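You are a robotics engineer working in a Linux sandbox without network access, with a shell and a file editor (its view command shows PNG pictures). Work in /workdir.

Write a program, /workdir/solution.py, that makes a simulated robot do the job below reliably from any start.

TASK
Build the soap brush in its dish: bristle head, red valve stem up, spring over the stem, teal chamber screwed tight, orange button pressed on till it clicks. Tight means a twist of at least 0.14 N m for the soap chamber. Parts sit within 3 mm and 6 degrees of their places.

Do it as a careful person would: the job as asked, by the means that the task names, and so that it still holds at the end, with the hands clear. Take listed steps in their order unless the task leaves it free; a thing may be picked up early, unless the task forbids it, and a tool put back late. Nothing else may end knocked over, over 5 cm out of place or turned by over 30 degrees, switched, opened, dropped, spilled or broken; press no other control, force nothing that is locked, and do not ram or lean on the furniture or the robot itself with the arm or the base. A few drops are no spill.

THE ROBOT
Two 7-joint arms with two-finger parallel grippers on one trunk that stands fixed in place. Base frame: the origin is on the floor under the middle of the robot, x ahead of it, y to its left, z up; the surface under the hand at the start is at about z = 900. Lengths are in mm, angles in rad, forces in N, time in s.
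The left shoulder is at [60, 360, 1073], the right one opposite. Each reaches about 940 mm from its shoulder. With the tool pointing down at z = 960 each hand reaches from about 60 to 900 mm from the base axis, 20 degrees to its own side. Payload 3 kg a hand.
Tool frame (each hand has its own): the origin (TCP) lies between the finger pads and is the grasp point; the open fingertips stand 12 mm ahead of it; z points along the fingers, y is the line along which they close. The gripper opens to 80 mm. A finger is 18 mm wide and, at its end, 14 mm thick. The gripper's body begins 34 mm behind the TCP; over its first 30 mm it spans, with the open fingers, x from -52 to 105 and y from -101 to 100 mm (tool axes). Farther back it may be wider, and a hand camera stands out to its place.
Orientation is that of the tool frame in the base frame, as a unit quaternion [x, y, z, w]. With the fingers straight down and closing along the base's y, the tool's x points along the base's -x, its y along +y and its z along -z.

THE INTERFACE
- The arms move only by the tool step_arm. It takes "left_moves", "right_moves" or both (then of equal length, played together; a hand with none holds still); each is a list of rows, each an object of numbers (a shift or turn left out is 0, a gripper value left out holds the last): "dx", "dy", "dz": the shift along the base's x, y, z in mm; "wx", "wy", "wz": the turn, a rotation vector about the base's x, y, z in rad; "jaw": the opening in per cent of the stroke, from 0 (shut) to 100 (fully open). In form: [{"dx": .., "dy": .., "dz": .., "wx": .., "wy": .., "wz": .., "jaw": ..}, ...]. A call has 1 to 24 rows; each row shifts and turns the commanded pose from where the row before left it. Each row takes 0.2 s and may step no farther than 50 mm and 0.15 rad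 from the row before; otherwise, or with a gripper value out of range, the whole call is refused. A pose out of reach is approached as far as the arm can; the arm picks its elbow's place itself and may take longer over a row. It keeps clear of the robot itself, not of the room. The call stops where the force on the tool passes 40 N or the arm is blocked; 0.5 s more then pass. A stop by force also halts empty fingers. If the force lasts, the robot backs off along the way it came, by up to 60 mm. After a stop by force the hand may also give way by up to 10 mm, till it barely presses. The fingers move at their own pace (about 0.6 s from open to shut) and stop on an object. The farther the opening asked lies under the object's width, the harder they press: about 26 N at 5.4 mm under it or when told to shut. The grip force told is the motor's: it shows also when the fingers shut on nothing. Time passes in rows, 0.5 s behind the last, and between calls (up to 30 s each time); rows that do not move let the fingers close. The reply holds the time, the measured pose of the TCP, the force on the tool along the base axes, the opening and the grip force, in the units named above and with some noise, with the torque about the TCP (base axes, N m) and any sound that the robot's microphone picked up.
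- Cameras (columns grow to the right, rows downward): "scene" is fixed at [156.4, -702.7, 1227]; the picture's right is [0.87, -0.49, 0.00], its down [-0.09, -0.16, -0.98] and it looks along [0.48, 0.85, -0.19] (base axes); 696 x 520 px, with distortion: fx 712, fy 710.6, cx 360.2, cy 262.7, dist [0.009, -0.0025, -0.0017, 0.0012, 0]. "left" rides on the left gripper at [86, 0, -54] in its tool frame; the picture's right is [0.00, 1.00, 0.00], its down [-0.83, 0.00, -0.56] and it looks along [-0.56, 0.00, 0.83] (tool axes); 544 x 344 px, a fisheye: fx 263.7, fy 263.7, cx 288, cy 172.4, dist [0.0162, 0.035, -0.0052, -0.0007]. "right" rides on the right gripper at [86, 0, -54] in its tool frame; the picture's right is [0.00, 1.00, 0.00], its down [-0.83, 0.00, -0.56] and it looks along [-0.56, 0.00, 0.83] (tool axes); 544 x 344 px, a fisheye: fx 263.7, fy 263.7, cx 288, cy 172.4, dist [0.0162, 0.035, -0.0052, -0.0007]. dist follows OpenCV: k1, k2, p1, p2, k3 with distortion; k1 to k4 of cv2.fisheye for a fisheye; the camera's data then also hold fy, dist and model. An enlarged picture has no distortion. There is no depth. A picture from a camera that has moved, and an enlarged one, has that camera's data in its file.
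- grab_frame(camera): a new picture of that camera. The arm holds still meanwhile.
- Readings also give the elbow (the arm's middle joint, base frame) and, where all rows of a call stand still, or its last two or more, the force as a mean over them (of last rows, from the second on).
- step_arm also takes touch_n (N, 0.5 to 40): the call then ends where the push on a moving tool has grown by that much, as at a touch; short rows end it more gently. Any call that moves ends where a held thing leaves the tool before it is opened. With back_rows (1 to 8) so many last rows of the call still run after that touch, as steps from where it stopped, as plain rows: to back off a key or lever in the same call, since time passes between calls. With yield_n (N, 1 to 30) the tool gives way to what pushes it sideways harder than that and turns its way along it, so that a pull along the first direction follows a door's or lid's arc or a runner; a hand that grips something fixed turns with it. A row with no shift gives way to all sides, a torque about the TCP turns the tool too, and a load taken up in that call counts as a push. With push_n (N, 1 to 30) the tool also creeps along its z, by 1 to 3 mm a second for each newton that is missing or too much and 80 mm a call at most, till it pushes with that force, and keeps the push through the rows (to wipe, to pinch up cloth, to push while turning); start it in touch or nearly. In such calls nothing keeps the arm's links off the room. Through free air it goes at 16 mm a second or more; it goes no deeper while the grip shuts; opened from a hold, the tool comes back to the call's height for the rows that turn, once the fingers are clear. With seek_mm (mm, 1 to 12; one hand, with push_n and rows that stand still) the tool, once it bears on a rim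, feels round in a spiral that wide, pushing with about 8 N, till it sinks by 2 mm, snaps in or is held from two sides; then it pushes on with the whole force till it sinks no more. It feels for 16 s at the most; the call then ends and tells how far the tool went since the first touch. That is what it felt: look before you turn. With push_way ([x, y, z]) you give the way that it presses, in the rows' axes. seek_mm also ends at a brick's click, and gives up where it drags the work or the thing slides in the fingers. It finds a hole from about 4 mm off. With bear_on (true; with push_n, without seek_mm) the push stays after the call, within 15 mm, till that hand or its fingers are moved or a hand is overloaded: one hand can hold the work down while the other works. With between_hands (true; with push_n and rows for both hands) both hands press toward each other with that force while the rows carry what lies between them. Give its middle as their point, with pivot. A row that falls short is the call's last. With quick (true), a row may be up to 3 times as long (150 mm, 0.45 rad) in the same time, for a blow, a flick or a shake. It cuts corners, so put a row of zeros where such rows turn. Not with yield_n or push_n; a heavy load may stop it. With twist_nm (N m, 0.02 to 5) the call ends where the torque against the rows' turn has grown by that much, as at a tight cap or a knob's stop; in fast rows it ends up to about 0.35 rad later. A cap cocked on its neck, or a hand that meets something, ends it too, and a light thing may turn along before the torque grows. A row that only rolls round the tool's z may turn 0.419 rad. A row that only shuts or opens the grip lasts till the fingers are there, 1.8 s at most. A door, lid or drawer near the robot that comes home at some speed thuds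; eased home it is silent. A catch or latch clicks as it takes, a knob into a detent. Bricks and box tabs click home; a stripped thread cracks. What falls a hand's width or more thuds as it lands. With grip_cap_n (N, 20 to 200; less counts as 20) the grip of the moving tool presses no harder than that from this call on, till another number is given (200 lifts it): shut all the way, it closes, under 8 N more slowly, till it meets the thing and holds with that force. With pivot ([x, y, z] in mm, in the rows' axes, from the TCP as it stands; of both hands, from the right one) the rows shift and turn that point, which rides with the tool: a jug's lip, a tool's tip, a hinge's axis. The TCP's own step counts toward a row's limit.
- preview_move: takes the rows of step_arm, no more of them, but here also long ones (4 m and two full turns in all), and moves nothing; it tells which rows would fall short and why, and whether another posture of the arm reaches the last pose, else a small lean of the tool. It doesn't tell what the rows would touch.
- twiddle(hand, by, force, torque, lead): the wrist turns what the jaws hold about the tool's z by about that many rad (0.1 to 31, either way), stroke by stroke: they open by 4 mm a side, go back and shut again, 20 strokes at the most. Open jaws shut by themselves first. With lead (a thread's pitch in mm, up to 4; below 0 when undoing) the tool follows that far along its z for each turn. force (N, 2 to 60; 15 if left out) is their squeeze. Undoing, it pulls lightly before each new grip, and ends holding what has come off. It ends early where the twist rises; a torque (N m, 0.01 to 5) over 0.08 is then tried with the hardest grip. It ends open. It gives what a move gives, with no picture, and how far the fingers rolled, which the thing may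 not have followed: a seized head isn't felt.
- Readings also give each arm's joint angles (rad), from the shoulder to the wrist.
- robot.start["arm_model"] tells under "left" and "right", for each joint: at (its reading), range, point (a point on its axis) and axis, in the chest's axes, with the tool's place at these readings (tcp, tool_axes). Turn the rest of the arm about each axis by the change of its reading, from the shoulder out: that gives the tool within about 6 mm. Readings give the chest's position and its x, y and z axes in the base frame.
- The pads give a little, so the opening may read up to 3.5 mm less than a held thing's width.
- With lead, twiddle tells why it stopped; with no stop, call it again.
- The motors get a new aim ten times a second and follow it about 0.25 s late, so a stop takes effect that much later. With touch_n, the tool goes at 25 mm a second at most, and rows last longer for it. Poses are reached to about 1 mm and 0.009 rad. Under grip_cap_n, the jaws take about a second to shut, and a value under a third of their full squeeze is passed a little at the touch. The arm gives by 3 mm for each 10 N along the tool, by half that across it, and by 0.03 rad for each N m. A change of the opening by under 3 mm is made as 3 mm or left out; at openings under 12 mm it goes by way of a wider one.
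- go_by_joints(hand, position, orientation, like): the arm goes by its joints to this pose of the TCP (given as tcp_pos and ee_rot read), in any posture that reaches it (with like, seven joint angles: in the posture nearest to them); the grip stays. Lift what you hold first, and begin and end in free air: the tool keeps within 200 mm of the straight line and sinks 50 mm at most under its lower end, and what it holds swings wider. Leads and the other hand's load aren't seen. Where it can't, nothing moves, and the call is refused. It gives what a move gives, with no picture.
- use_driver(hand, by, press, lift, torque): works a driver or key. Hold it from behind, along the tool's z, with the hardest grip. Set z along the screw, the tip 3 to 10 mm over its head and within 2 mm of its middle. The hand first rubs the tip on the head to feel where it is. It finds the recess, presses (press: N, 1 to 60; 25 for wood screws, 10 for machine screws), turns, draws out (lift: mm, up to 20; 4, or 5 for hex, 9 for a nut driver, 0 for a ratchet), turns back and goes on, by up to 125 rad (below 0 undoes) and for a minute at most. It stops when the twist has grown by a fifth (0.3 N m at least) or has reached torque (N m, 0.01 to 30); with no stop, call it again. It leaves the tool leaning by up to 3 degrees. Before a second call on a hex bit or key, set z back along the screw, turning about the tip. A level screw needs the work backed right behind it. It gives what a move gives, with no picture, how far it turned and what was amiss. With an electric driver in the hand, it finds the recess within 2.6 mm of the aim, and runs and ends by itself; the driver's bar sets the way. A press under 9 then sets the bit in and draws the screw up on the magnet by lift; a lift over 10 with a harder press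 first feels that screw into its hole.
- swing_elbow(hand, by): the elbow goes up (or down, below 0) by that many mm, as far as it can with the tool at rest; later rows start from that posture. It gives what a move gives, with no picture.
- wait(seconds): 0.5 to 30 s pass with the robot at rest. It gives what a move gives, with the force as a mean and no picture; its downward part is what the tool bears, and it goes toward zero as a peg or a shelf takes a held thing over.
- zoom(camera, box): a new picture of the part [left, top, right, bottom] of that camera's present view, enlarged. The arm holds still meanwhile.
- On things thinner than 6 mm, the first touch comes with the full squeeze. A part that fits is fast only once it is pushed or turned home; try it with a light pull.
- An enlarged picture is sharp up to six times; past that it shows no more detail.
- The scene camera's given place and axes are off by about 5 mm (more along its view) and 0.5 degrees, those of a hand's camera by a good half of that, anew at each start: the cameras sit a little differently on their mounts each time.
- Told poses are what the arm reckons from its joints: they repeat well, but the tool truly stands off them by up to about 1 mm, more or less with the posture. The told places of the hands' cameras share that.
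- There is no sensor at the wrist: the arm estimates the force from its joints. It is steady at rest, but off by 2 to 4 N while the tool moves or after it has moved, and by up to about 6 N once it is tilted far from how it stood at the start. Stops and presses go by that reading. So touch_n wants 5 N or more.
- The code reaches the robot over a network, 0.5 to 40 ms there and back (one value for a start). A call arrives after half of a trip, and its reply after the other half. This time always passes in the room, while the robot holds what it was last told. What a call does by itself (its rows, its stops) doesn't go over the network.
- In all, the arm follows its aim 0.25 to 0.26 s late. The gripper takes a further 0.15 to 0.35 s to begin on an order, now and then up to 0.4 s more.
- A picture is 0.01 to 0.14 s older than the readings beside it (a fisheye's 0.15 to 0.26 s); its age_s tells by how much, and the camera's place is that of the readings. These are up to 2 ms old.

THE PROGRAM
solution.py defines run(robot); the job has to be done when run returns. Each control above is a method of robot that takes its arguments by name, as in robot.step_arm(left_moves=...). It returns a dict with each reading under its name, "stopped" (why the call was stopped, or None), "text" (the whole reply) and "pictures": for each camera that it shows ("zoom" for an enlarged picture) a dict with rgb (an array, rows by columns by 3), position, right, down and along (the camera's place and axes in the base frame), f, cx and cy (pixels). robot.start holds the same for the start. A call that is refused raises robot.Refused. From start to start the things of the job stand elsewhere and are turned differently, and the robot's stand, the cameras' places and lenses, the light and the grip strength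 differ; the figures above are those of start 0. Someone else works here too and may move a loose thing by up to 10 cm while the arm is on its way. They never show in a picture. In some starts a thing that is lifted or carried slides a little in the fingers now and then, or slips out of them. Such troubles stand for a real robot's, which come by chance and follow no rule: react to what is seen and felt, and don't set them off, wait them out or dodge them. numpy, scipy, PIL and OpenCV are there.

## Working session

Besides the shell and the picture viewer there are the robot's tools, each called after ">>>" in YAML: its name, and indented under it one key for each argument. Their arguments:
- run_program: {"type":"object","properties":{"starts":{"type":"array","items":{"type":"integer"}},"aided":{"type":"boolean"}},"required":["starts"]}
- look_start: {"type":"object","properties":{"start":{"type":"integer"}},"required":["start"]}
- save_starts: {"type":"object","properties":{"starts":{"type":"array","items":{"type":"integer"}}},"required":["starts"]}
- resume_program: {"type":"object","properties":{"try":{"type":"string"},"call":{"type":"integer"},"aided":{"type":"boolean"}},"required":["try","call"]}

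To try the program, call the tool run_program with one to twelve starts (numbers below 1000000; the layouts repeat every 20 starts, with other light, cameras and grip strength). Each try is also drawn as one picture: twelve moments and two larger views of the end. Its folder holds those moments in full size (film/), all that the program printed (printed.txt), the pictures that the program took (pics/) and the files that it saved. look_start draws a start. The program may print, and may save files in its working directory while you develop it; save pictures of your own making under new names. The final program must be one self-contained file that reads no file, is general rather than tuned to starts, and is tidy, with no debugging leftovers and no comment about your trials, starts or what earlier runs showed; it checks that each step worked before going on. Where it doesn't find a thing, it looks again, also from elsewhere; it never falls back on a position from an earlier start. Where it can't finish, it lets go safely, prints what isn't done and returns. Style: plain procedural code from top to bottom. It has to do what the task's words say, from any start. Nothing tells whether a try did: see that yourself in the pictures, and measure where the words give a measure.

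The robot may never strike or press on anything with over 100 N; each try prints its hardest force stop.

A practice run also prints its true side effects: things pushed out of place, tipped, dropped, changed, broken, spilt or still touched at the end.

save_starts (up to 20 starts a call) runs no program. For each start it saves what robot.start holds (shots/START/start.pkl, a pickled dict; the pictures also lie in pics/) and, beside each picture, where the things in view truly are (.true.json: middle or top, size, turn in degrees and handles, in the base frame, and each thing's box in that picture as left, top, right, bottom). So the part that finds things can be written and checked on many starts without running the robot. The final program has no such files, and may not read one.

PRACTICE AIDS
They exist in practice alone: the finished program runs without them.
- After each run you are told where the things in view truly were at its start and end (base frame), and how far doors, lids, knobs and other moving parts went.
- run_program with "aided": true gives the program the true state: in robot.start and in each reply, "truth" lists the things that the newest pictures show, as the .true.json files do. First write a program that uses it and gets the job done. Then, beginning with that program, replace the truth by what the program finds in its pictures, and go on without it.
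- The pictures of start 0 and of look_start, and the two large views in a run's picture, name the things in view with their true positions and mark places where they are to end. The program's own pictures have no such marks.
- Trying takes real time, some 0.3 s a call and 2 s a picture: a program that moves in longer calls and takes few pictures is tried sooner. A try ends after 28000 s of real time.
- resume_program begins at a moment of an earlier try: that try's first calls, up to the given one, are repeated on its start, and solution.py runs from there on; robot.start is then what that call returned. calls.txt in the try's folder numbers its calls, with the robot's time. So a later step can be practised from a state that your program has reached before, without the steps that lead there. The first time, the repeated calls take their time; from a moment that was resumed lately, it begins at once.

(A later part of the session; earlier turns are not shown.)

View /tmp/scene0.png

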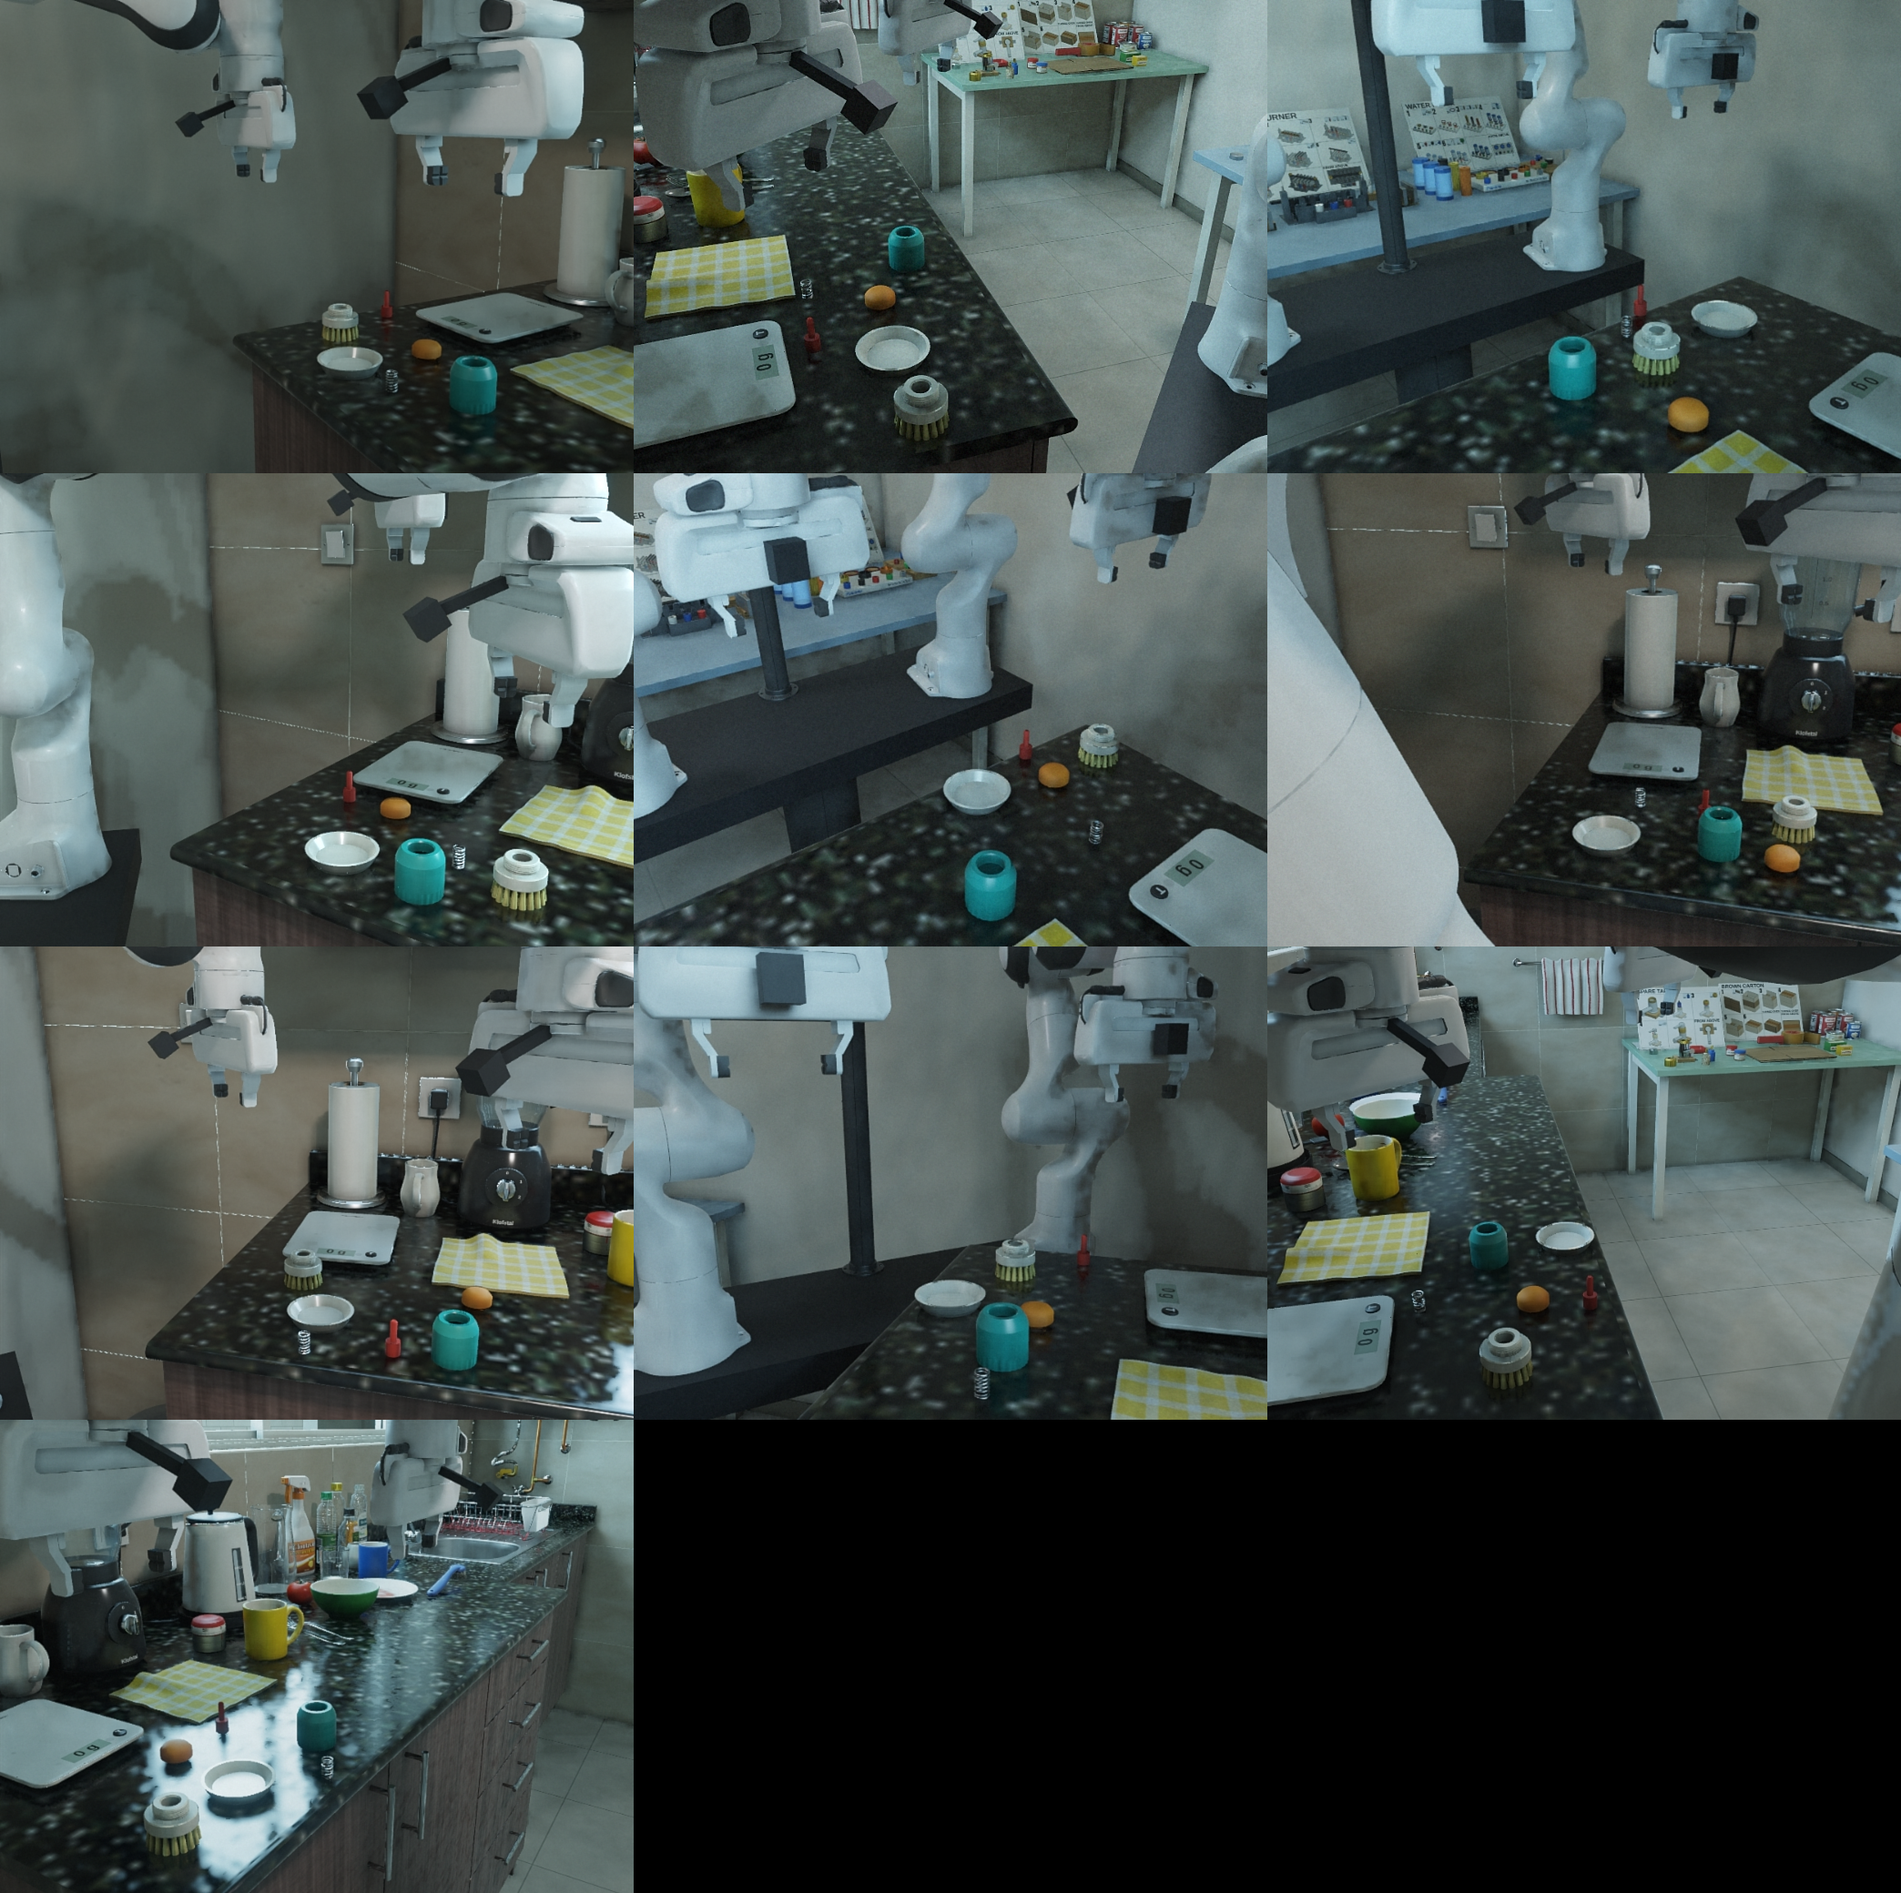

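View /tmp/left0.png

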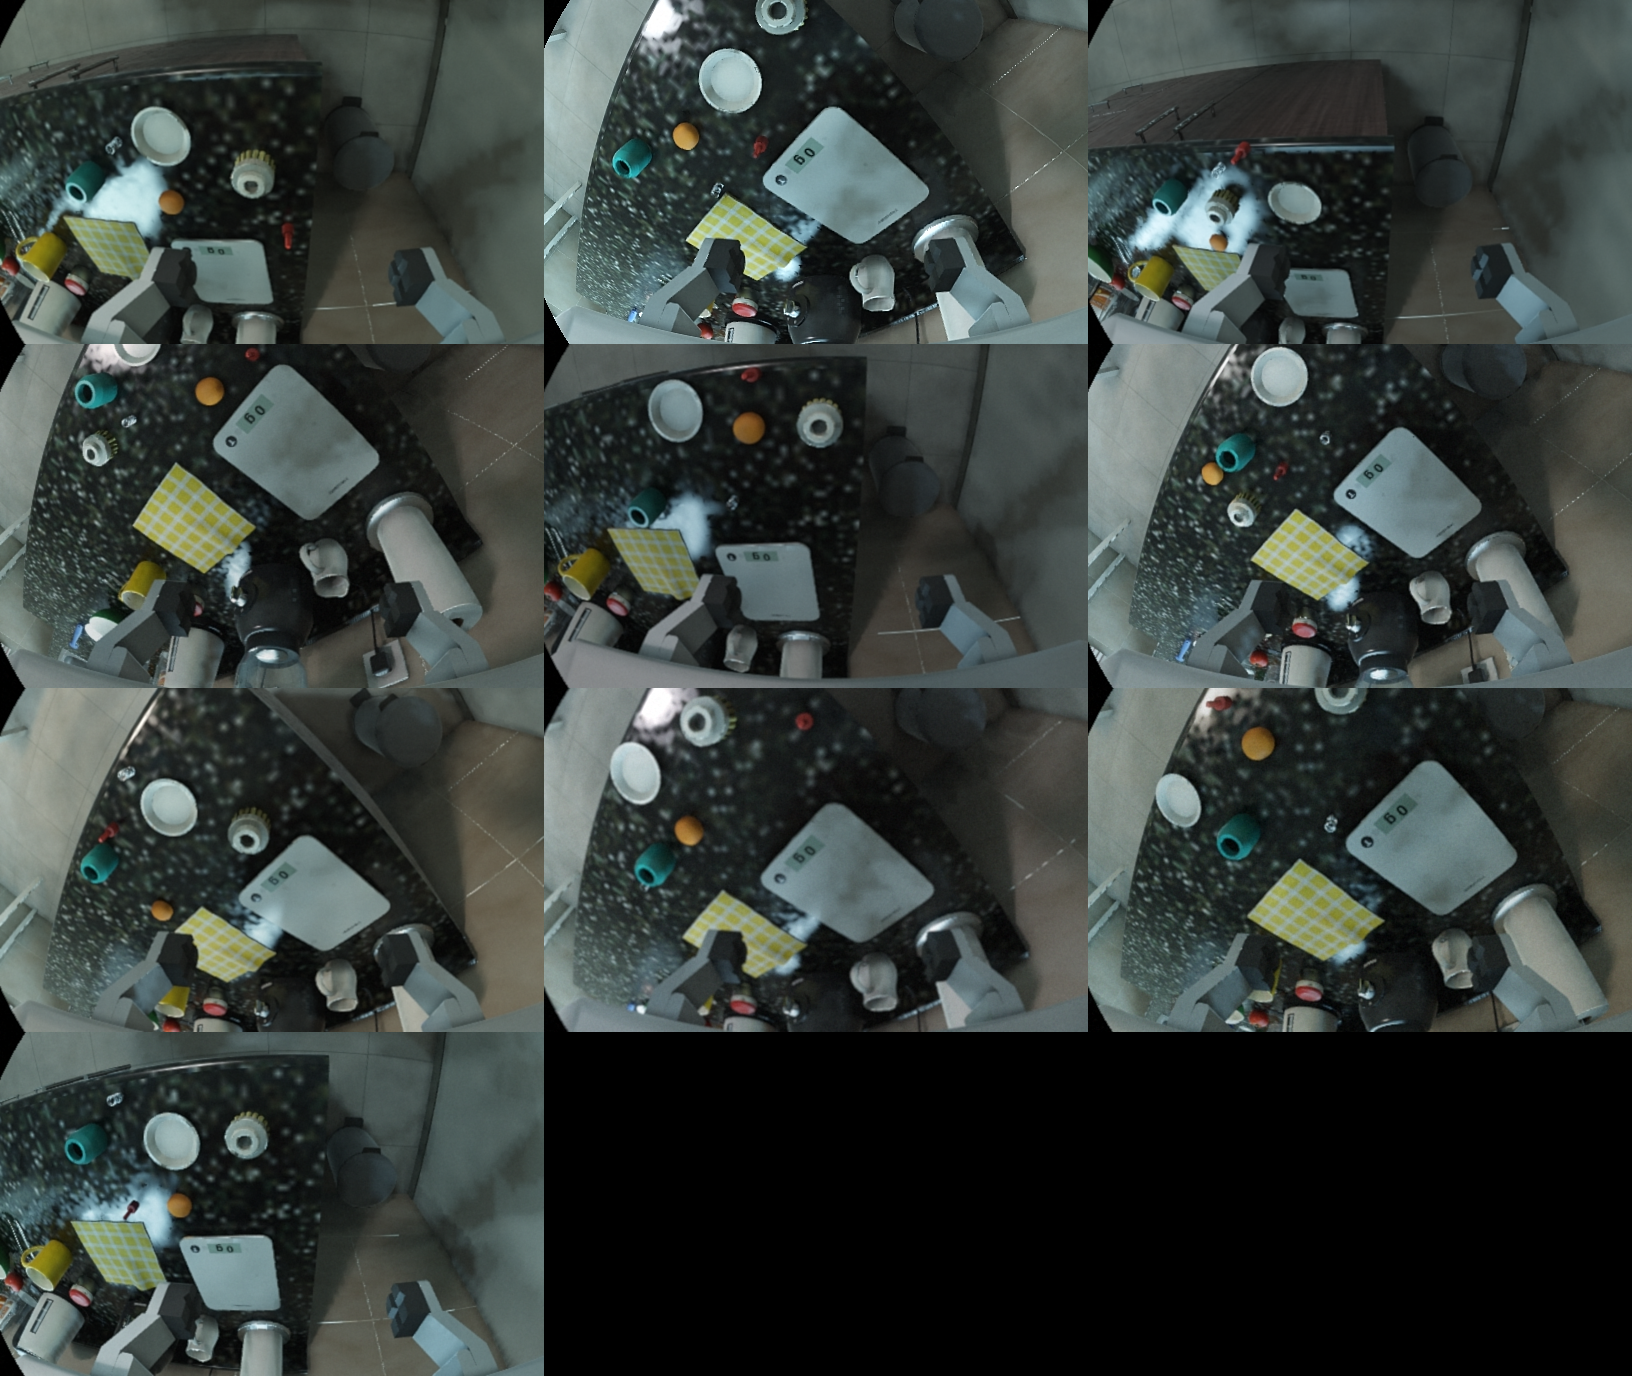

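```bash
cd /workdir; mkdir -p dev; cat > solution.py <<'EOF'
import numpy as np, pickle
from scipy.spatial.transform import Rotation as Rot
from PIL import Image

def proj(p, X):
    d = np.asarray(X, float) - p['position']
    x, y, z = d @ p['right'], d @ p['down'], d @ p['along']
    if p.get('model') == 'fisheye':
        r = np.hypot(x, y); th = np.arctan2(r, z); k = p['dist']
        td = th * (1 + k[0]*th**2 + k[1]*th**4 + k[2]*th**6 + k[3]*th**8)
        return p['cx'] + p['f']*td*x/r, p['cy'] + p['f']*td*y/r
    return p['cx'] + p['f']*x/z, p['cy'] + p['f']*y/z

def run(robot):
    S = robot.start
    print([k for k in S]); print(S['truth'])
    T = {t['name']: t for t in S['truth']} if isinstance(S['truth'], list) else S['truth']
    st = dict(S)
    def go(h, p, R=None):
        p0 = np.array(st[h+'_tcp_pos']); R0 = Rot.from_quat(st[h+'_ee_rot'])
        w = (R*R0.inv()).as_rotvec() if R is not None else np.zeros(3)
        d = np.array(p)-p0
        n = int(max(1, np.ceil(np.linalg.norm(d)/40), np.ceil(np.linalg.norm(w)/0.14)))
        r = robot.step_arm(**{h+'_moves': [dict(dx=d[0]/n, dy=d[1]/n, dz=d[2]/n, wx=w[0]/n, wy=w[1]/n, wz=w[2]/n)]*n})
        print(r['text']); print(list(r), list(r.get('pictures', {})))
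        st.update(r); return r
    names = ['brush dish','bristle head','brush valve','valve spring','soap chamber','push button']
    sc = S['pictures']['scene']
    for n in names:
        u, v = proj(sc, T[n]['centre'])
        r = robot.zoom(camera='scene', box=[int(u-58), int(v-44), int(u+58), int(v+44)])
        print(r['text'], {k: v for k, v in r['pictures']['zoom'].items() if k != 'rgb'}, r['pictures']['zoom']['rgb'].shape)
    go('right', [450, -400, 1200])
    down = Rot.from_quat([0, 1, 0, 0])
    for n in names:
        c = np.array(T[n]['centre'])
        go('left', [c[0]-10, c[1], 1000], down)
        r = robot.grab_frame(camera='left')
        p = r['pictures']['left']
        u, v = proj(p, c)
        r = robot.zoom(camera='left', box=[int(u-100), int(v-80), int(u+100), int(v+80)])
        print(r['text'], {k: v for k, v in r['pictures']['zoom'].items() if k != 'rgb'}, r['pictures']['zoom']['rgb'].shape)
EOF
```

```text
(no output)
```

>>> run_program:
  starts: [1]
  aided: true

```text
start 1: the program ran to its end; ended at 11 s after 25 calls; force stops 0; side effects: none; picture: runs/002_start1/film.png
truly, at the start (base frame, mm): brush dish middle [434.0, 64.0, 908.0], turned 136.0 degrees; bristle head middle [352.0, 139.0, 923.0], turned -10.0 degrees; brush valve middle [528.0, 94.0, 922.0], turned -121.0 degrees; valve spring middle [609.0, 5.0, 912.0], turned -18.0 degrees; soap chamber middle [539.0, -137.0, 926.0], turned -112.0 degrees; push button middle [510.0, -23.0, 912.0], turned 55.0 degrees; kitchen scale tare button middle [584.0, 118.0, 919.0], slid to -0.0 (shut 0.0, open 2.0); kitchen scale middle [601.0, 219.0, 909.0], turned -42.0 degrees; kitchen roll middle [750.0, 424.0, 1024.0], turned -45.0 degrees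; dish cloth middle [755.0, 16.0, 904.0], its own corners [[621.0, 16.0, 903.0], [755.0, -118.0, 904.0], [886.0, 18.0, 903.0], [755.0, 146.0, 903.0]], 100% lying open; mug of coffee middle [902.0, -138.0, 947.0], turned -75.0 degrees; milk jug middle [799.0, 269.0, 950.0], turned -135.0 degrees
truly, at the end (base frame, mm): brush dish middle [434.0, 64.0, 908.0], turned 136.0 degrees; bristle head middle [352.0, 139.0, 923.0], turned -10.0 degrees; brush valve middle [528.0, 94.0, 922.0], turned -121.0 degrees; valve spring middle [609.0, 5.0, 912.0], turned -18.0 degrees; soap chamber middle [539.0, -137.0, 926.0], turned -112.0 degrees; push button middle [510.0, -23.0, 912.0], turned 55.0 degrees; kitchen scale tare button middle [584.0, 118.0, 919.0], slid to -0.0 (shut 0.0, open 2.0); dish cloth middle [755.0, 16.0, 904.0], its own corners [[621.0, 16.0, 903.0], [755.0, -118.0, 904.0], [886.0, 18.0, 903.0], [755.0, 146.0, 903.0]], 100% lying open; kitchen scale middle [601.0, 219.0, 909.0], turned -42.0 degrees; blender speed dial middle [861.0, 111.0, 985.0], turned to 0.0 degrees (shut 0.0, open 120.0); mug of coffee middle [902.0, -138.0, 947.0], turned -75.0 degrees; milk jug middle [799.0, 269.0, 950.0], turned -135.0 degrees
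truly, parts that move: kitchen scale tare button slides from 0 (shut) to 2 (open) mm: -0 at the start, -0 to -0 on the way, -0 at the end; blender speed dial turns from 0 (shut) to 120 (open) degrees: 0 at the start, 0 to 0 on the way, 0 at the end; dial turns from 0 (shut) to 355 (open) degrees: 0 at the start, 0 to 0 on the way, 0 at the end
ce: 0.1
right_joint angles: [0.023, -0.532, -0.098, 2.262, -0.051, 1.41, -0.054]
right_elbow: [-28.8, -370.0, 1387.1]
left joints allow a turn about the tool's z of: [4.887, -1.222]
chest position: [0.0, 0.3, 1072.9]
chest axes: [[1.0, 0.0, -0.0001], [0.0, 1.0, -0.0003], [0.0001, 0.0003, 1.0]]
['stopped', 'text', 'clock', 'left_tcp_pos', 'left_ee_rot', 'left_ft_force', 'left_wrist_torque', 'left_opening', 'left_grip_force', 'left_joint angles', 'left_elbow', 'right_tcp_pos', 'right_ee_rot', 'right_ft_force', 'right_wrist_torque', 'right_opening', 'right_grip_force', 'right_joint angles', 'right_elbow', "left joints allow a turn about the tool's z of", 'chest position', 'chest axes', 'truth', 'pictures'] []
2.50 times; it has an f, cx and cy of its own {'position': array([ 444.1, -136.3, 1053.4]), 'right': array([ 0.0028,  1.    , -0.0021]), 'down': array([ 0.8244, -0.0011,  0.5661]), 'along': array([ 0.5661, -0.0032, -0.8243]), 'f': 659.1, 'cx': 274.7, 'cy': 244.2, 'age_s': 0.227} (544, 544, 3)
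clock: 10.8
left_tcp_pos: [500.0, -24.0, 1000.1]
left_ee_rot: [-0.001, 1.0, -0.002, -0.002]
left_ft_force: [1.5, 0.3, 0.2]
left_wrist_torque: [-0.08, 0.29, 0.15]
left_opening: 79.9
left_grip_force: 0.0
left_joint angles: [0.424, 0.19, 0.304, 2.025, -0.065, 0.935, 0.763]
left_elbow: [175.1, 280.9, 1368.2]
right_tcp_pos: [450.1, -399.9, 1200.3]
right_ee_rot: [0.0, 1.0, 0.0, 0.001]
right_ft_force: [-0.1, 0.9, -0.5]
right_wrist_torque: [-0.06, 0.0, -0.1]
right_opening: 79.9
right_grip_force: 0.1
right_joint angles: [0.023, -0.532, -0.098, 2.262, -0.051, 1.41, -0.052]
right_elbow: [-28.8, -370.0, 1387.1]
left joints allow a turn about the tool's z of: [4.887, -1.222]
chest position: [-0.2, 0.0, 1072.9]
chest axes: [[1.0, 0.0, 0.0001], [0.0, 1.0, 0.0], [-0.0001, 0.0, 1.0]]
['stopped', 'text', 'clock', 'left_tcp_pos', 'left_ee_rot', 'left_ft_force', 'left_wrist_torque', 'left_opening', 'left_grip_force', 'left_joint angles', 'left_elbow', 'right_tcp_pos', 'right_ee_rot', 'right_ft_force', 'right_wrist_torque', 'right_opening', 'right_grip_force', 'right_joint angles', 'right_elbow', "left joints allow a turn about the tool's z of", 'chest position', 'chest axes', 'truth', 'pictures'] []
2.52 times; it has an f, cx and cy of its own {'position': array([ 414.3,  -24.1, 1054.5]), 'right': array([-0.0023,  1.    , -0.0036]), 'down': array([0.8286, 0.0038, 0.5599]), 'along': array([ 0.5599, -0.0017, -0.8286]), 'f': 663.7, 'cx': 265.7, 'cy': 275.9, 'age_s': 0.218} (544, 544, 3)
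```

```bash
cd /workdir; ls runs/002_start1 runs/002_start1/pics; cat runs/002_start1/calls.txt; head -c 3500 runs/002_start1/printed.txt; cat > dev/mont.py <<'EOF'
import sys
from PIL import Image, ImageDraw
def mont(files, out, cols=3, size=None, label=True):
    ims=[Image.open(f).convert('RGB') for f in files]
    if size: ims=[i.resize((size, int(size*i.height/i.width)), Image.LANCZOS) for i in ims]
    w=max(i.width for i in ims); h=max(i.height for i in ims)
    W=Image.new('RGB',(w*cols,h*((len(ims)+cols-1)//cols)))
    for k,i in enumerate(ims):
        if label: ImageDraw.Draw(i).text((2,2),'/'.join(files[k].split('/')[-3:]).replace('/pics',''),fill=(255,255,0))
        W.paste(i,((k%cols)*w,(k//cols)*h))
    W.save(out)
if __name__=='__main__':
    mont(sys.argv[4:], sys.argv[1], int(sys.argv[2]), int(sys.argv[3]) or None)
EOF
python3 dev/mont.py /tmp/a.png 3 0 $(ls runs/002_start1/pics/*zoom*.png | head -6); python3 dev/mont.py /tmp/b.png 3 0 $(ls runs/002_start1/pics/*zoom*.png | tail -6)
```

```text
runs/002_start1:
calls.txt
film
film.png
pics
printed.txt
solution.py

runs/002_start1/pics:
000_left.json
000_left.png
000_right.json
000_right.png
000_scene.json
000_scene.png
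001_zoom.json
001_zoom.png
002_zoom.json
002_zoom.png
003_zoom.json
003_zoom.png
004_zoom.json
004_zoom.png
005_zoom.json
005_zoom.png
006_zoom.json
006_zoom.png
009_left.json
009_left.png
010_zoom.json
010_zoom.png
012_left.json
012_left.png
013_zoom.json
013_zoom.png
016_left.json
016_left.png
017_zoom.json
017_zoom.png
019_left.json
019_left.png
020_zoom.json
020_zoom.png
022_left.json
022_left.png
023_zoom.json
023_zoom.png
025_left.json
025_left.png
026_zoom.json
026_zoom.png
1 0.1 s zoom
2 0.1 s zoom
3 0.1 s zoom
4 0.1 s zoom
5 0.2 s zoom
6 0.2 s zoom
7 1.7 s step_arm
8 3.5 s step_arm
9 3.5 s grab_frame
10 3.5 s zoom
11 4.6 s step_arm
12 4.6 s grab_frame
13 4.6 s zoom
14 6.2 s step_arm
15 6.2 s grab_frame
16 6.2 s zoom
17 7.5 s step_arm
18 7.5 s grab_frame
19 7.5 s zoom
20 8.9 s step_arm
21 8.9 s grab_frame
22 8.9 s zoom
23 10.8 s step_arm
24 10.8 s grab_frame
25 10.8 s zoom
['stopped', 'text', 'clock', 'left_tcp_pos', 'left_ee_rot', 'left_ft_force', 'left_wrist_torque', 'left_opening', 'left_grip_force', 'left_joint angles', 'left_elbow', 'right_tcp_pos', 'right_ee_rot', 'right_ft_force', 'right_wrist_torque', 'right_opening', 'right_grip_force', 'right_joint angles', 'right_elbow', 'chest position', 'chest axes', 'truth', 'pictures', 'arm_model']
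[{'name': 'brush dish', 'centre': [434.0, 64.0, 908.0], 'size': [86.0, 86.0, 16.0], 'yaw': 136.0, 'tilt': 0, 'foot_top_z': [900.0, 916.0]}, {'name': 'bristle head', 'centre': [352.0, 139.0, 923.0], 'size': [56.0, 56.0, 46.0], 'yaw': -10.0, 'tilt': 0, 'foot_top_z': [900.0, 946.0]}, {'name': 'brush valve', 'centre': [528.0, 94.0, 922.0], 'size': [18.0, 18.0, 44.0], 'yaw': -121.0, 'tilt': 0, 'foot_top_z': [900.0, 944.0]}, {'name': 'valve spring', 'centre': [609.0, 5.0, 912.0], 'size': [15.0, 15.0, 24.0], 'yaw': -18.0, 'tilt': 0, 'foot_top_z': [900.0, 924.0]}, {'name': 'soap chamber', 'centre': [539.0, -137.0, 926.0], 'size': [52.0, 52.0, 52.0], 'yaw': -112.0, 'tilt': 0, 'foot_top_z': [900.0, 952.0]}, {'name': 'push button', 'centre': [510.0, -23.0, 912.0], 'size': [40.0, 40.0, 24.0], 'yaw': 55.0, 'tilt': 0, 'foot_top_z': [900.0, 923.0]}, {'name': 'kitchen scale tare button', 'centre': [584.0, 118.0, 919.0], 'handles': [[584.0, 118.0, 921.0]], 'moves': 'slides', 'axis': [0.0, 0.0, -1.0], 'now': -0.0, 'shut_open': [0.0, 2.0]}, {'name': 'kitchen scale', 'centre': [601.0, 219.0, 909.0], 'size': [170.0, 220.0, 18.0], 'yaw': -42.0, 'tilt': 0, 'foot_top_z': [900.0, 918.0]}, {'name': 'kitchen roll', 'centre': [750.0, 424.0, 1024.0], 'size': [99.0, 99.0, 225.0], 'yaw': -45.0, 'tilt': 0, 'foot_top_z': [912.0, 1137.0]}, {'name': 'dish cloth', 'centre': [755.0, 16.0, 904.0], 'corners': [[886.0, 18.0, 903.0], [755.0, 146.0, 903.0], [621.0, 16.0, 903.0], [755.0, -118.0, 904.0]], 'top_z': 916.0, 'own_corners': [[621.0, 16.0, 903.0], [755.0, -118.0, 904.0], [886.0, 18.0, 903.0], [755.0, 146.0, 903.0]], 'lies_open': 1.0}, {'name': 'mug of coffee', 'centre': [902.0, -138.0, 947.0], 'size': [116.0, 78.0, 95.0], 'yaw': -75.0, 'tilt': 0, 'foot_top_z': [900.0, 995.0], 'handles': [[915.0, -190.0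, 955.0]]}, {'name': 'milk jug', 'centre': [799.0, 269.0, 950.0], 'size': [115.0, 75.0, 100.0], 'yaw': -135.0, 'tilt': 0, 'foot_top_z': [900.0, 1000.0], 'handles': [[761.0, 231.0, 964.0]]}]
5.85 times; it has an f, cx and cy of its own {'position': array([  92.4,  553.6, 1361.2]), 'right': array([-0.8894, -0.4571,  0.    ]), 'down': array([-0.2057,  0.4003, -0.893 ]), 'along': array([ 0.4082, -0.7942, -0.45  ]), 'f': 4065.1, 'cx': 794.5, 'cy': -506.6, 'age_s': 0.021} (517, 696, 3)
5.85 times; it has an f, cx and cy of its own {'position': array([  92.4,  553.6, 1361.2]), 'right': array([-0.8894, -0.4571,  0.    ]), 'down': array([-0.2057,  0.4003, -0.893 ]), 'along': array([ 0.4082, -0.7942, -0.45  ]), 'f': 4065.1, 'cx': 619.0, 'cy': -847.0, 'age_s': 0.051} (517, 696, 3)
5.85 times; it has an f, cx and cy of its own {'position': array([  92.4,  553.6, 1361.2]), 'right': array([-0.8894, -0.4571,  0.    ]), 'down': array([-0.2057,  0.4003, -0.893 ]), 'along': array([ 0.4082, -0.7942, -0.45  ]), 'f': 4065.1, 'cx': 1327.6, 'cy': -389.2, 'age_s': 0.038} (517, 696, 3)
5.86 times; it has an f, cx and cy of its own {'position': array([  92.4,  553.6, 1361.2]), 'right': array([-0.8894, -0.4571,  0.    ]), 'down': array([-0.2057,  0.4003, -0.893 ]), 'along': array([ 0.4082, -0.7942, -0.45  ]), 'f': 4068.9, '
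```

View /tmp/a.png

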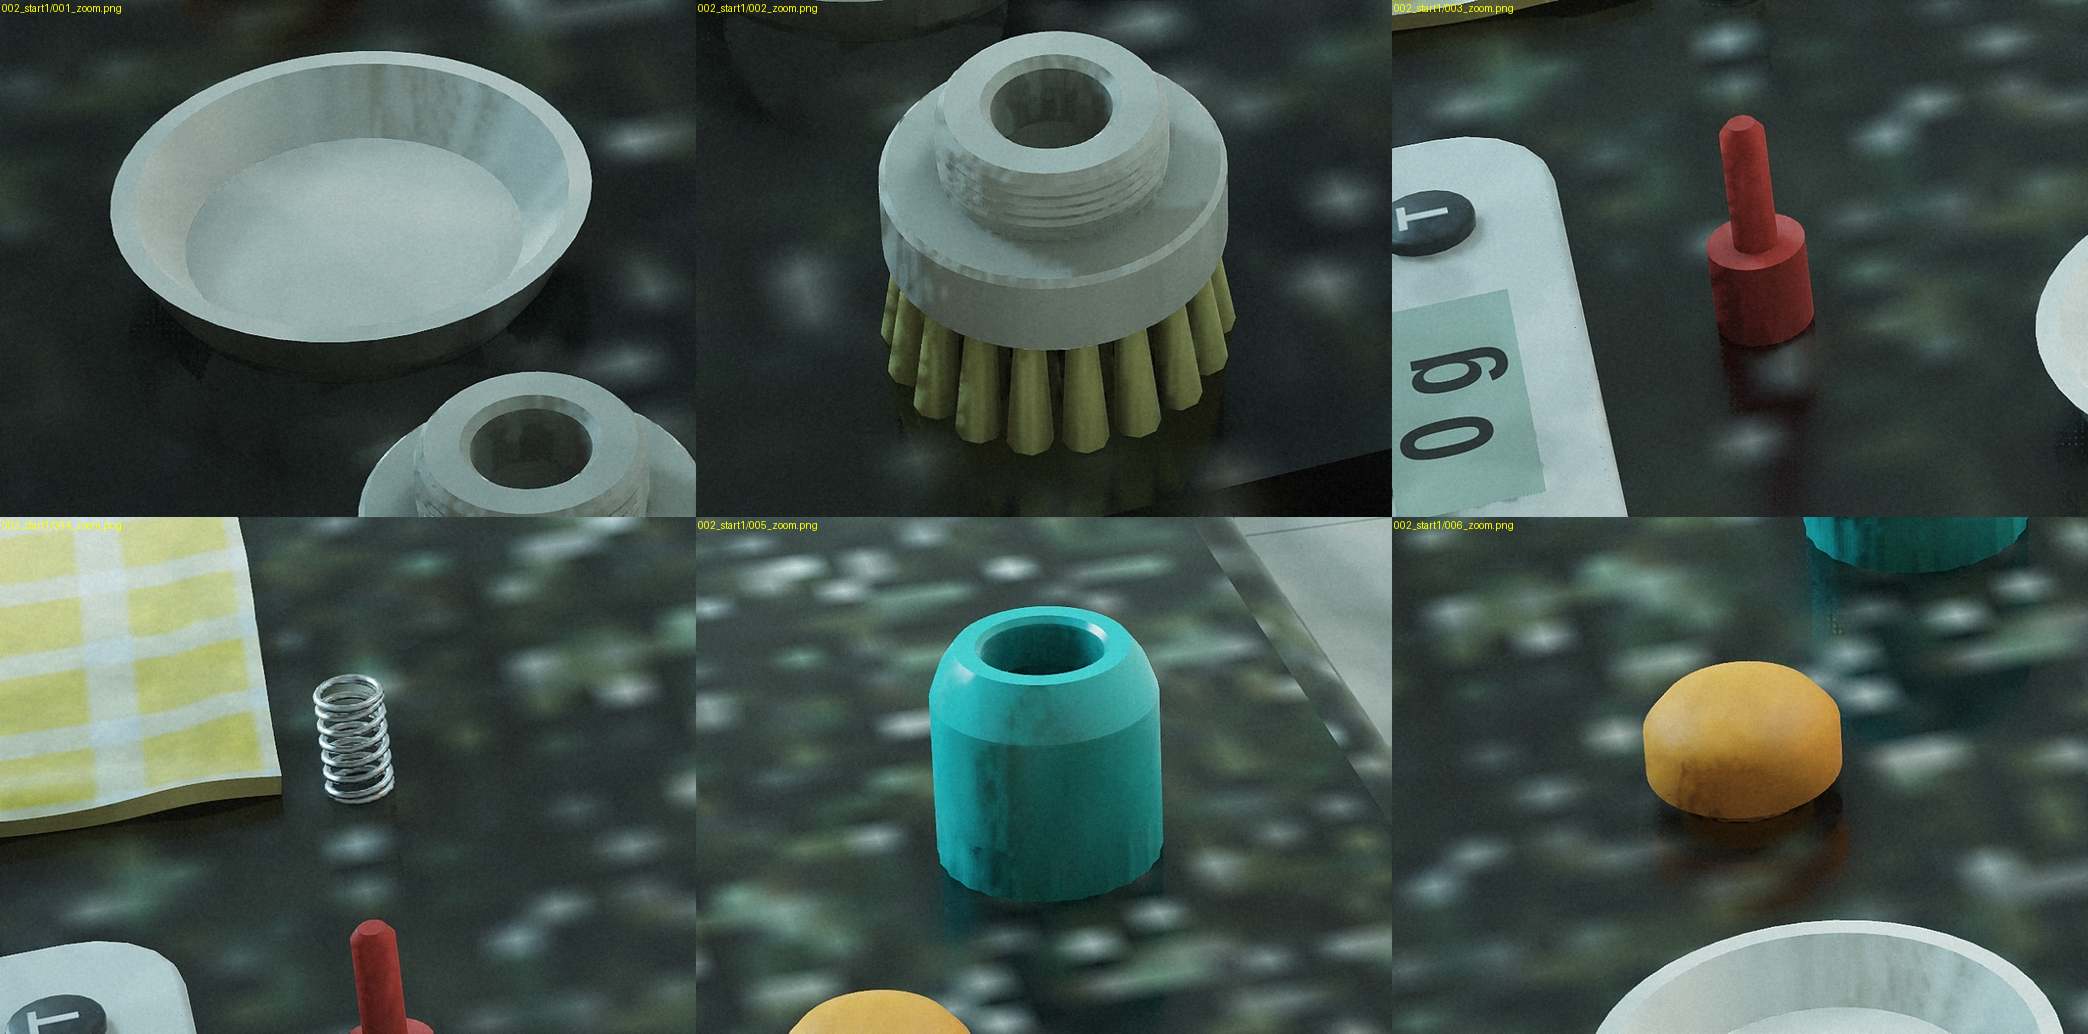

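View /tmp/b.png

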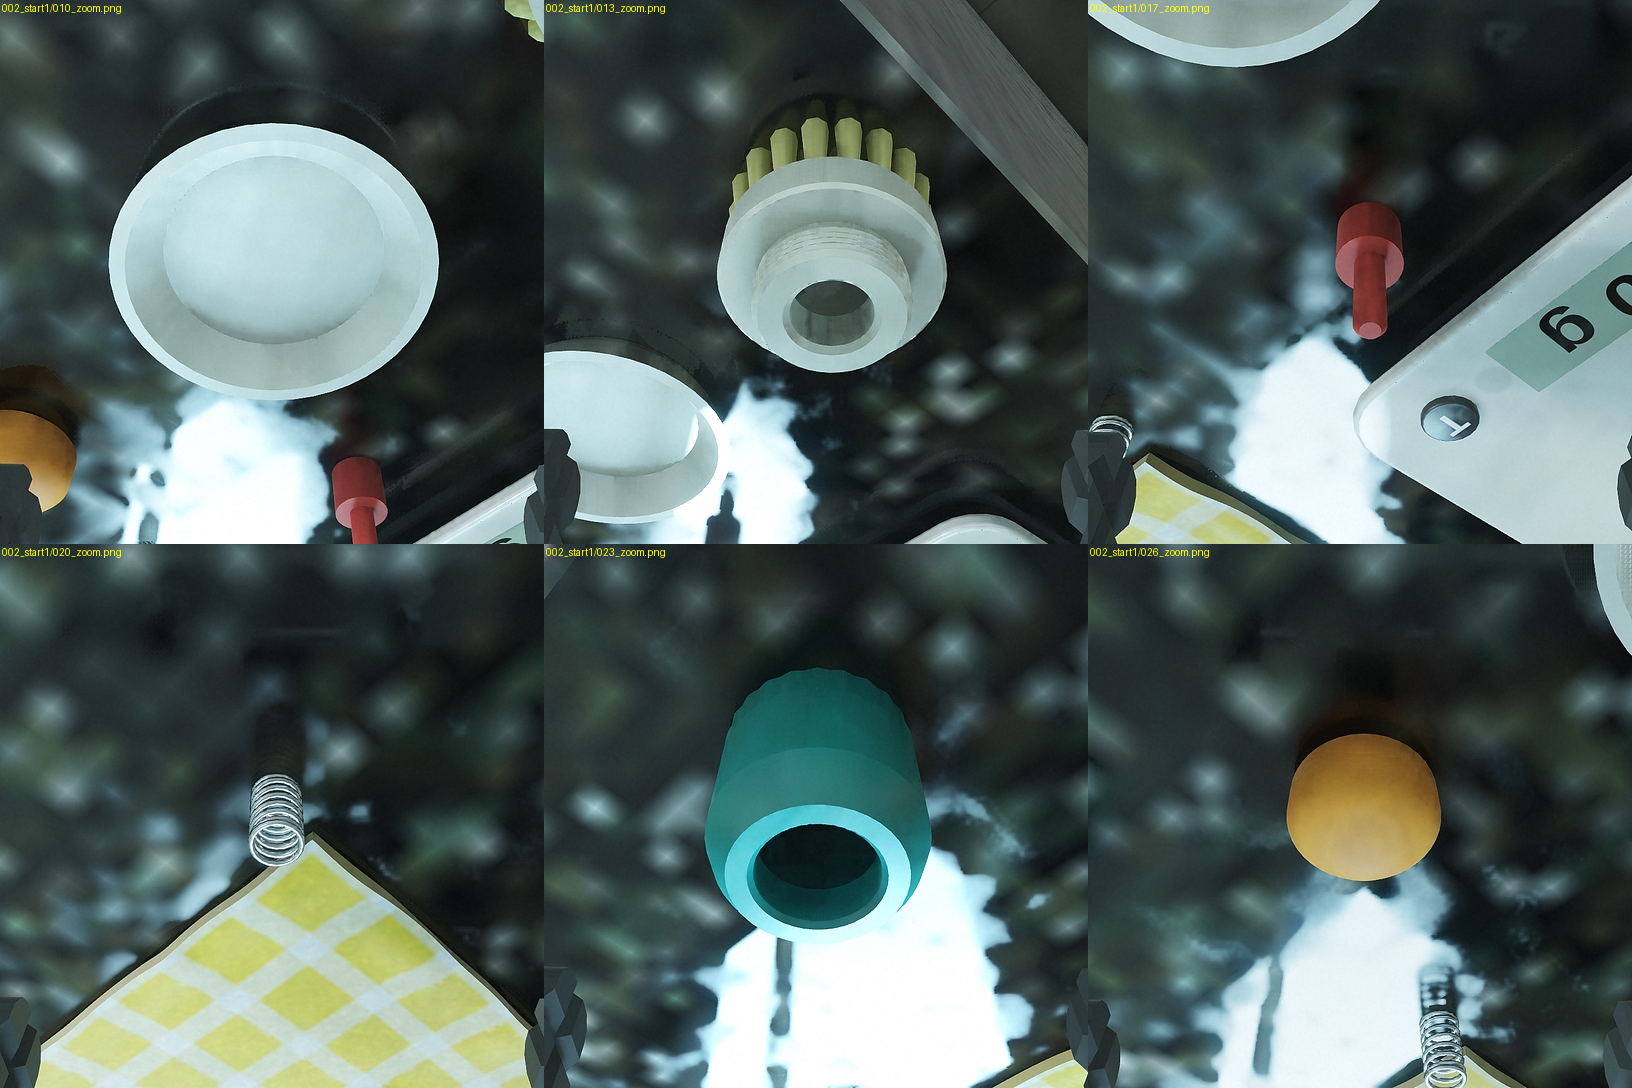

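View /workdir/runs/002_start1/film.png

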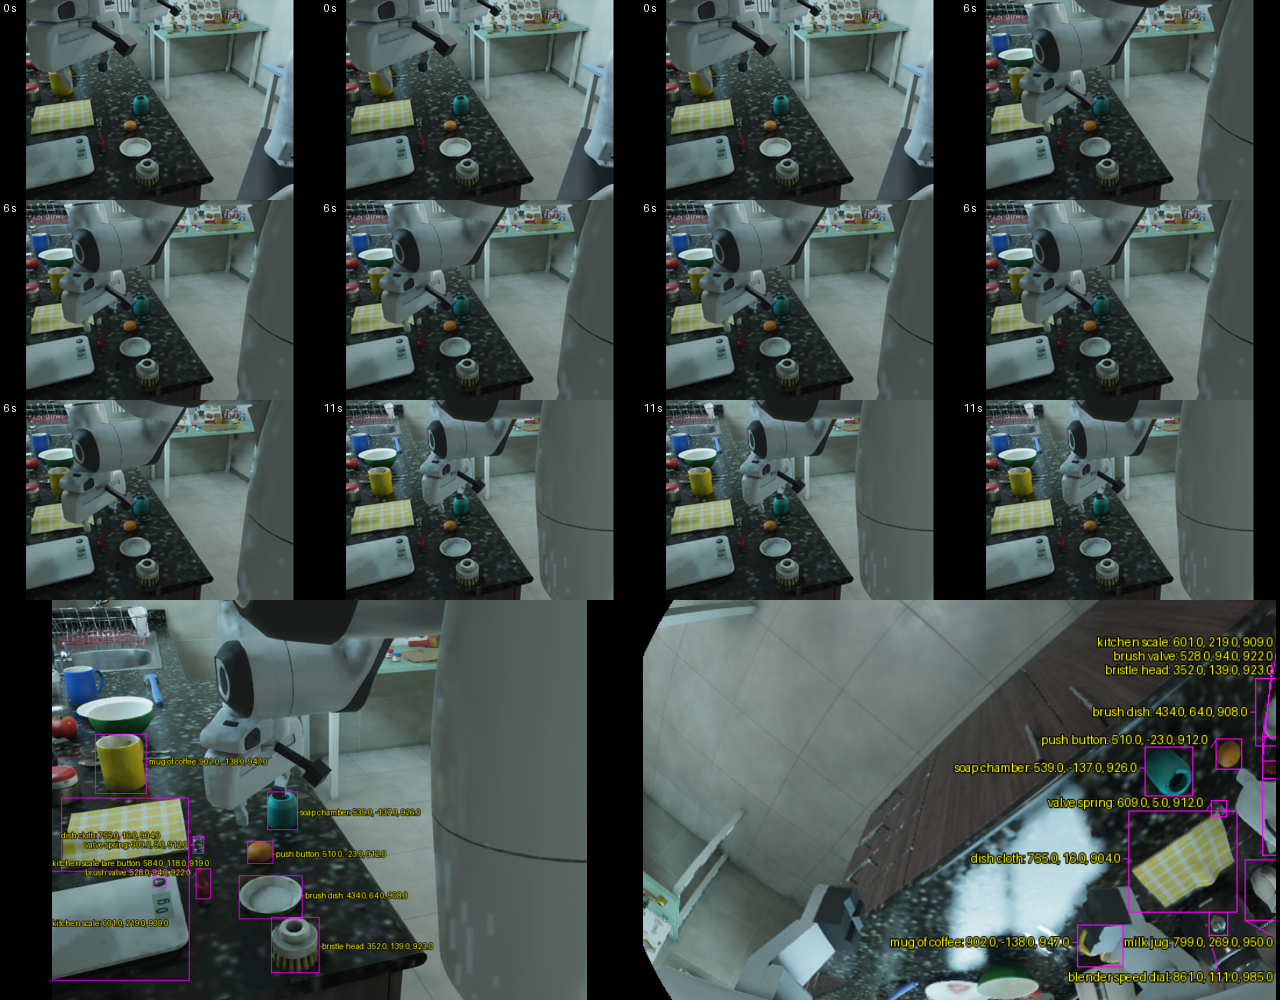

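```bash
cd /workdir; ls runs/002_start1/film; cat runs/002_start1/pics/0{09,10}*.json; sed -n 9,32p runs/002_start1/printed.txt | cut -c1-400
```

```text
00_0s.png
01_0s.png
02_0s.png
03_6s.png
04_6s.png
05_6s.png
06_6s.png
07_6s.png
08_6s.png
09_11s.png
10_11s.png
11_11s.png
{"position": [337.6, 63.6, 1054.9], "right": [0.0022, 1.0, 0.0051], "down": [0.8275, -0.0047, 0.5615], "along": [0.5615, 0.003, -0.8275], "f": 263.7, "cx": 288.0, "cy": 172.4, "fy": 263.7, "dist": [0.0162, 0.035, -0.0052, -0.0007], "model": "fisheye", "age_s": 0.229}{"position": [337.6, 63.6, 1054.9], "right": [0.0023, 1.0, 0.0049], "down": [0.8274, -0.0046, 0.5616], "along": [0.5616, 0.0028, -0.8274], "f": 662.1, "cx": 274.8, "cy": 284.4, "age_s": 0.239}clock: 1.7
left_tcp_pos: [443.5, 196.5, 1174.1]
left_ee_rot: [0.001, 1.0, 0.001, 0.0]
left_ft_force: [1.0, 0.8, -1.4]
left_wrist_torque: [-0.12, 0.05, 0.04]
left_opening: 79.9
left_grip_force: 0.0
left_joint angles: [0.276, -0.454, 0.108, 2.264, 0.047, 1.33, 0.36]
left_elbow: [-4.8, 369.0, 1392.8]
right_tcp_pos: [450.1, -400.3, 1200.0]
right_ee_rot: [0.0, 1.0, 0.001, 0.002]
right_ft_force: [1.0, 0.4, 0.5]
right_wrist_torque: [-0.15, 0.2, -0.04]
right_opening: 79.9
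right_grip_force: 0.1
right_joint angles: [0.023, -0.534, -0.099, 2.264, -0.049, 1.407, -0.056]
right_elbow: [-30.1, -370.1, 1387.1]
right joints allow a turn about the tool's z of: [3.316, -4.712]
chest position: [0.1, 0.1, 1072.9]
chest axes: [[1.0, -0.0001, -0.0002], [0.0001, 1.0, -0.0001], [0.0002, 0.0001, 1.0]]
['stopped', 'text', 'clock', 'left_tcp_pos', 'left_ee_rot', 'left_ft_force', 'left_wrist_torque', 'left_opening', 'left_grip_force', 'left_joint angles', 'left_elbow', 'right_tcp_pos', 'right_ee_rot', 'right_ft_force', 'right_wrist_torque', 'right_opening', 'right_grip_force', 'right_joint angles', 'right_elbow', "right joints allow a turn about the tool's z of", 'chest position', 'chest axes', 't
clock: 3.5
left_tcp_pos: [423.6, 63.8, 1000.7]
left_ee_rot: [0.001, 1.0, 0.002, 0.0]
```

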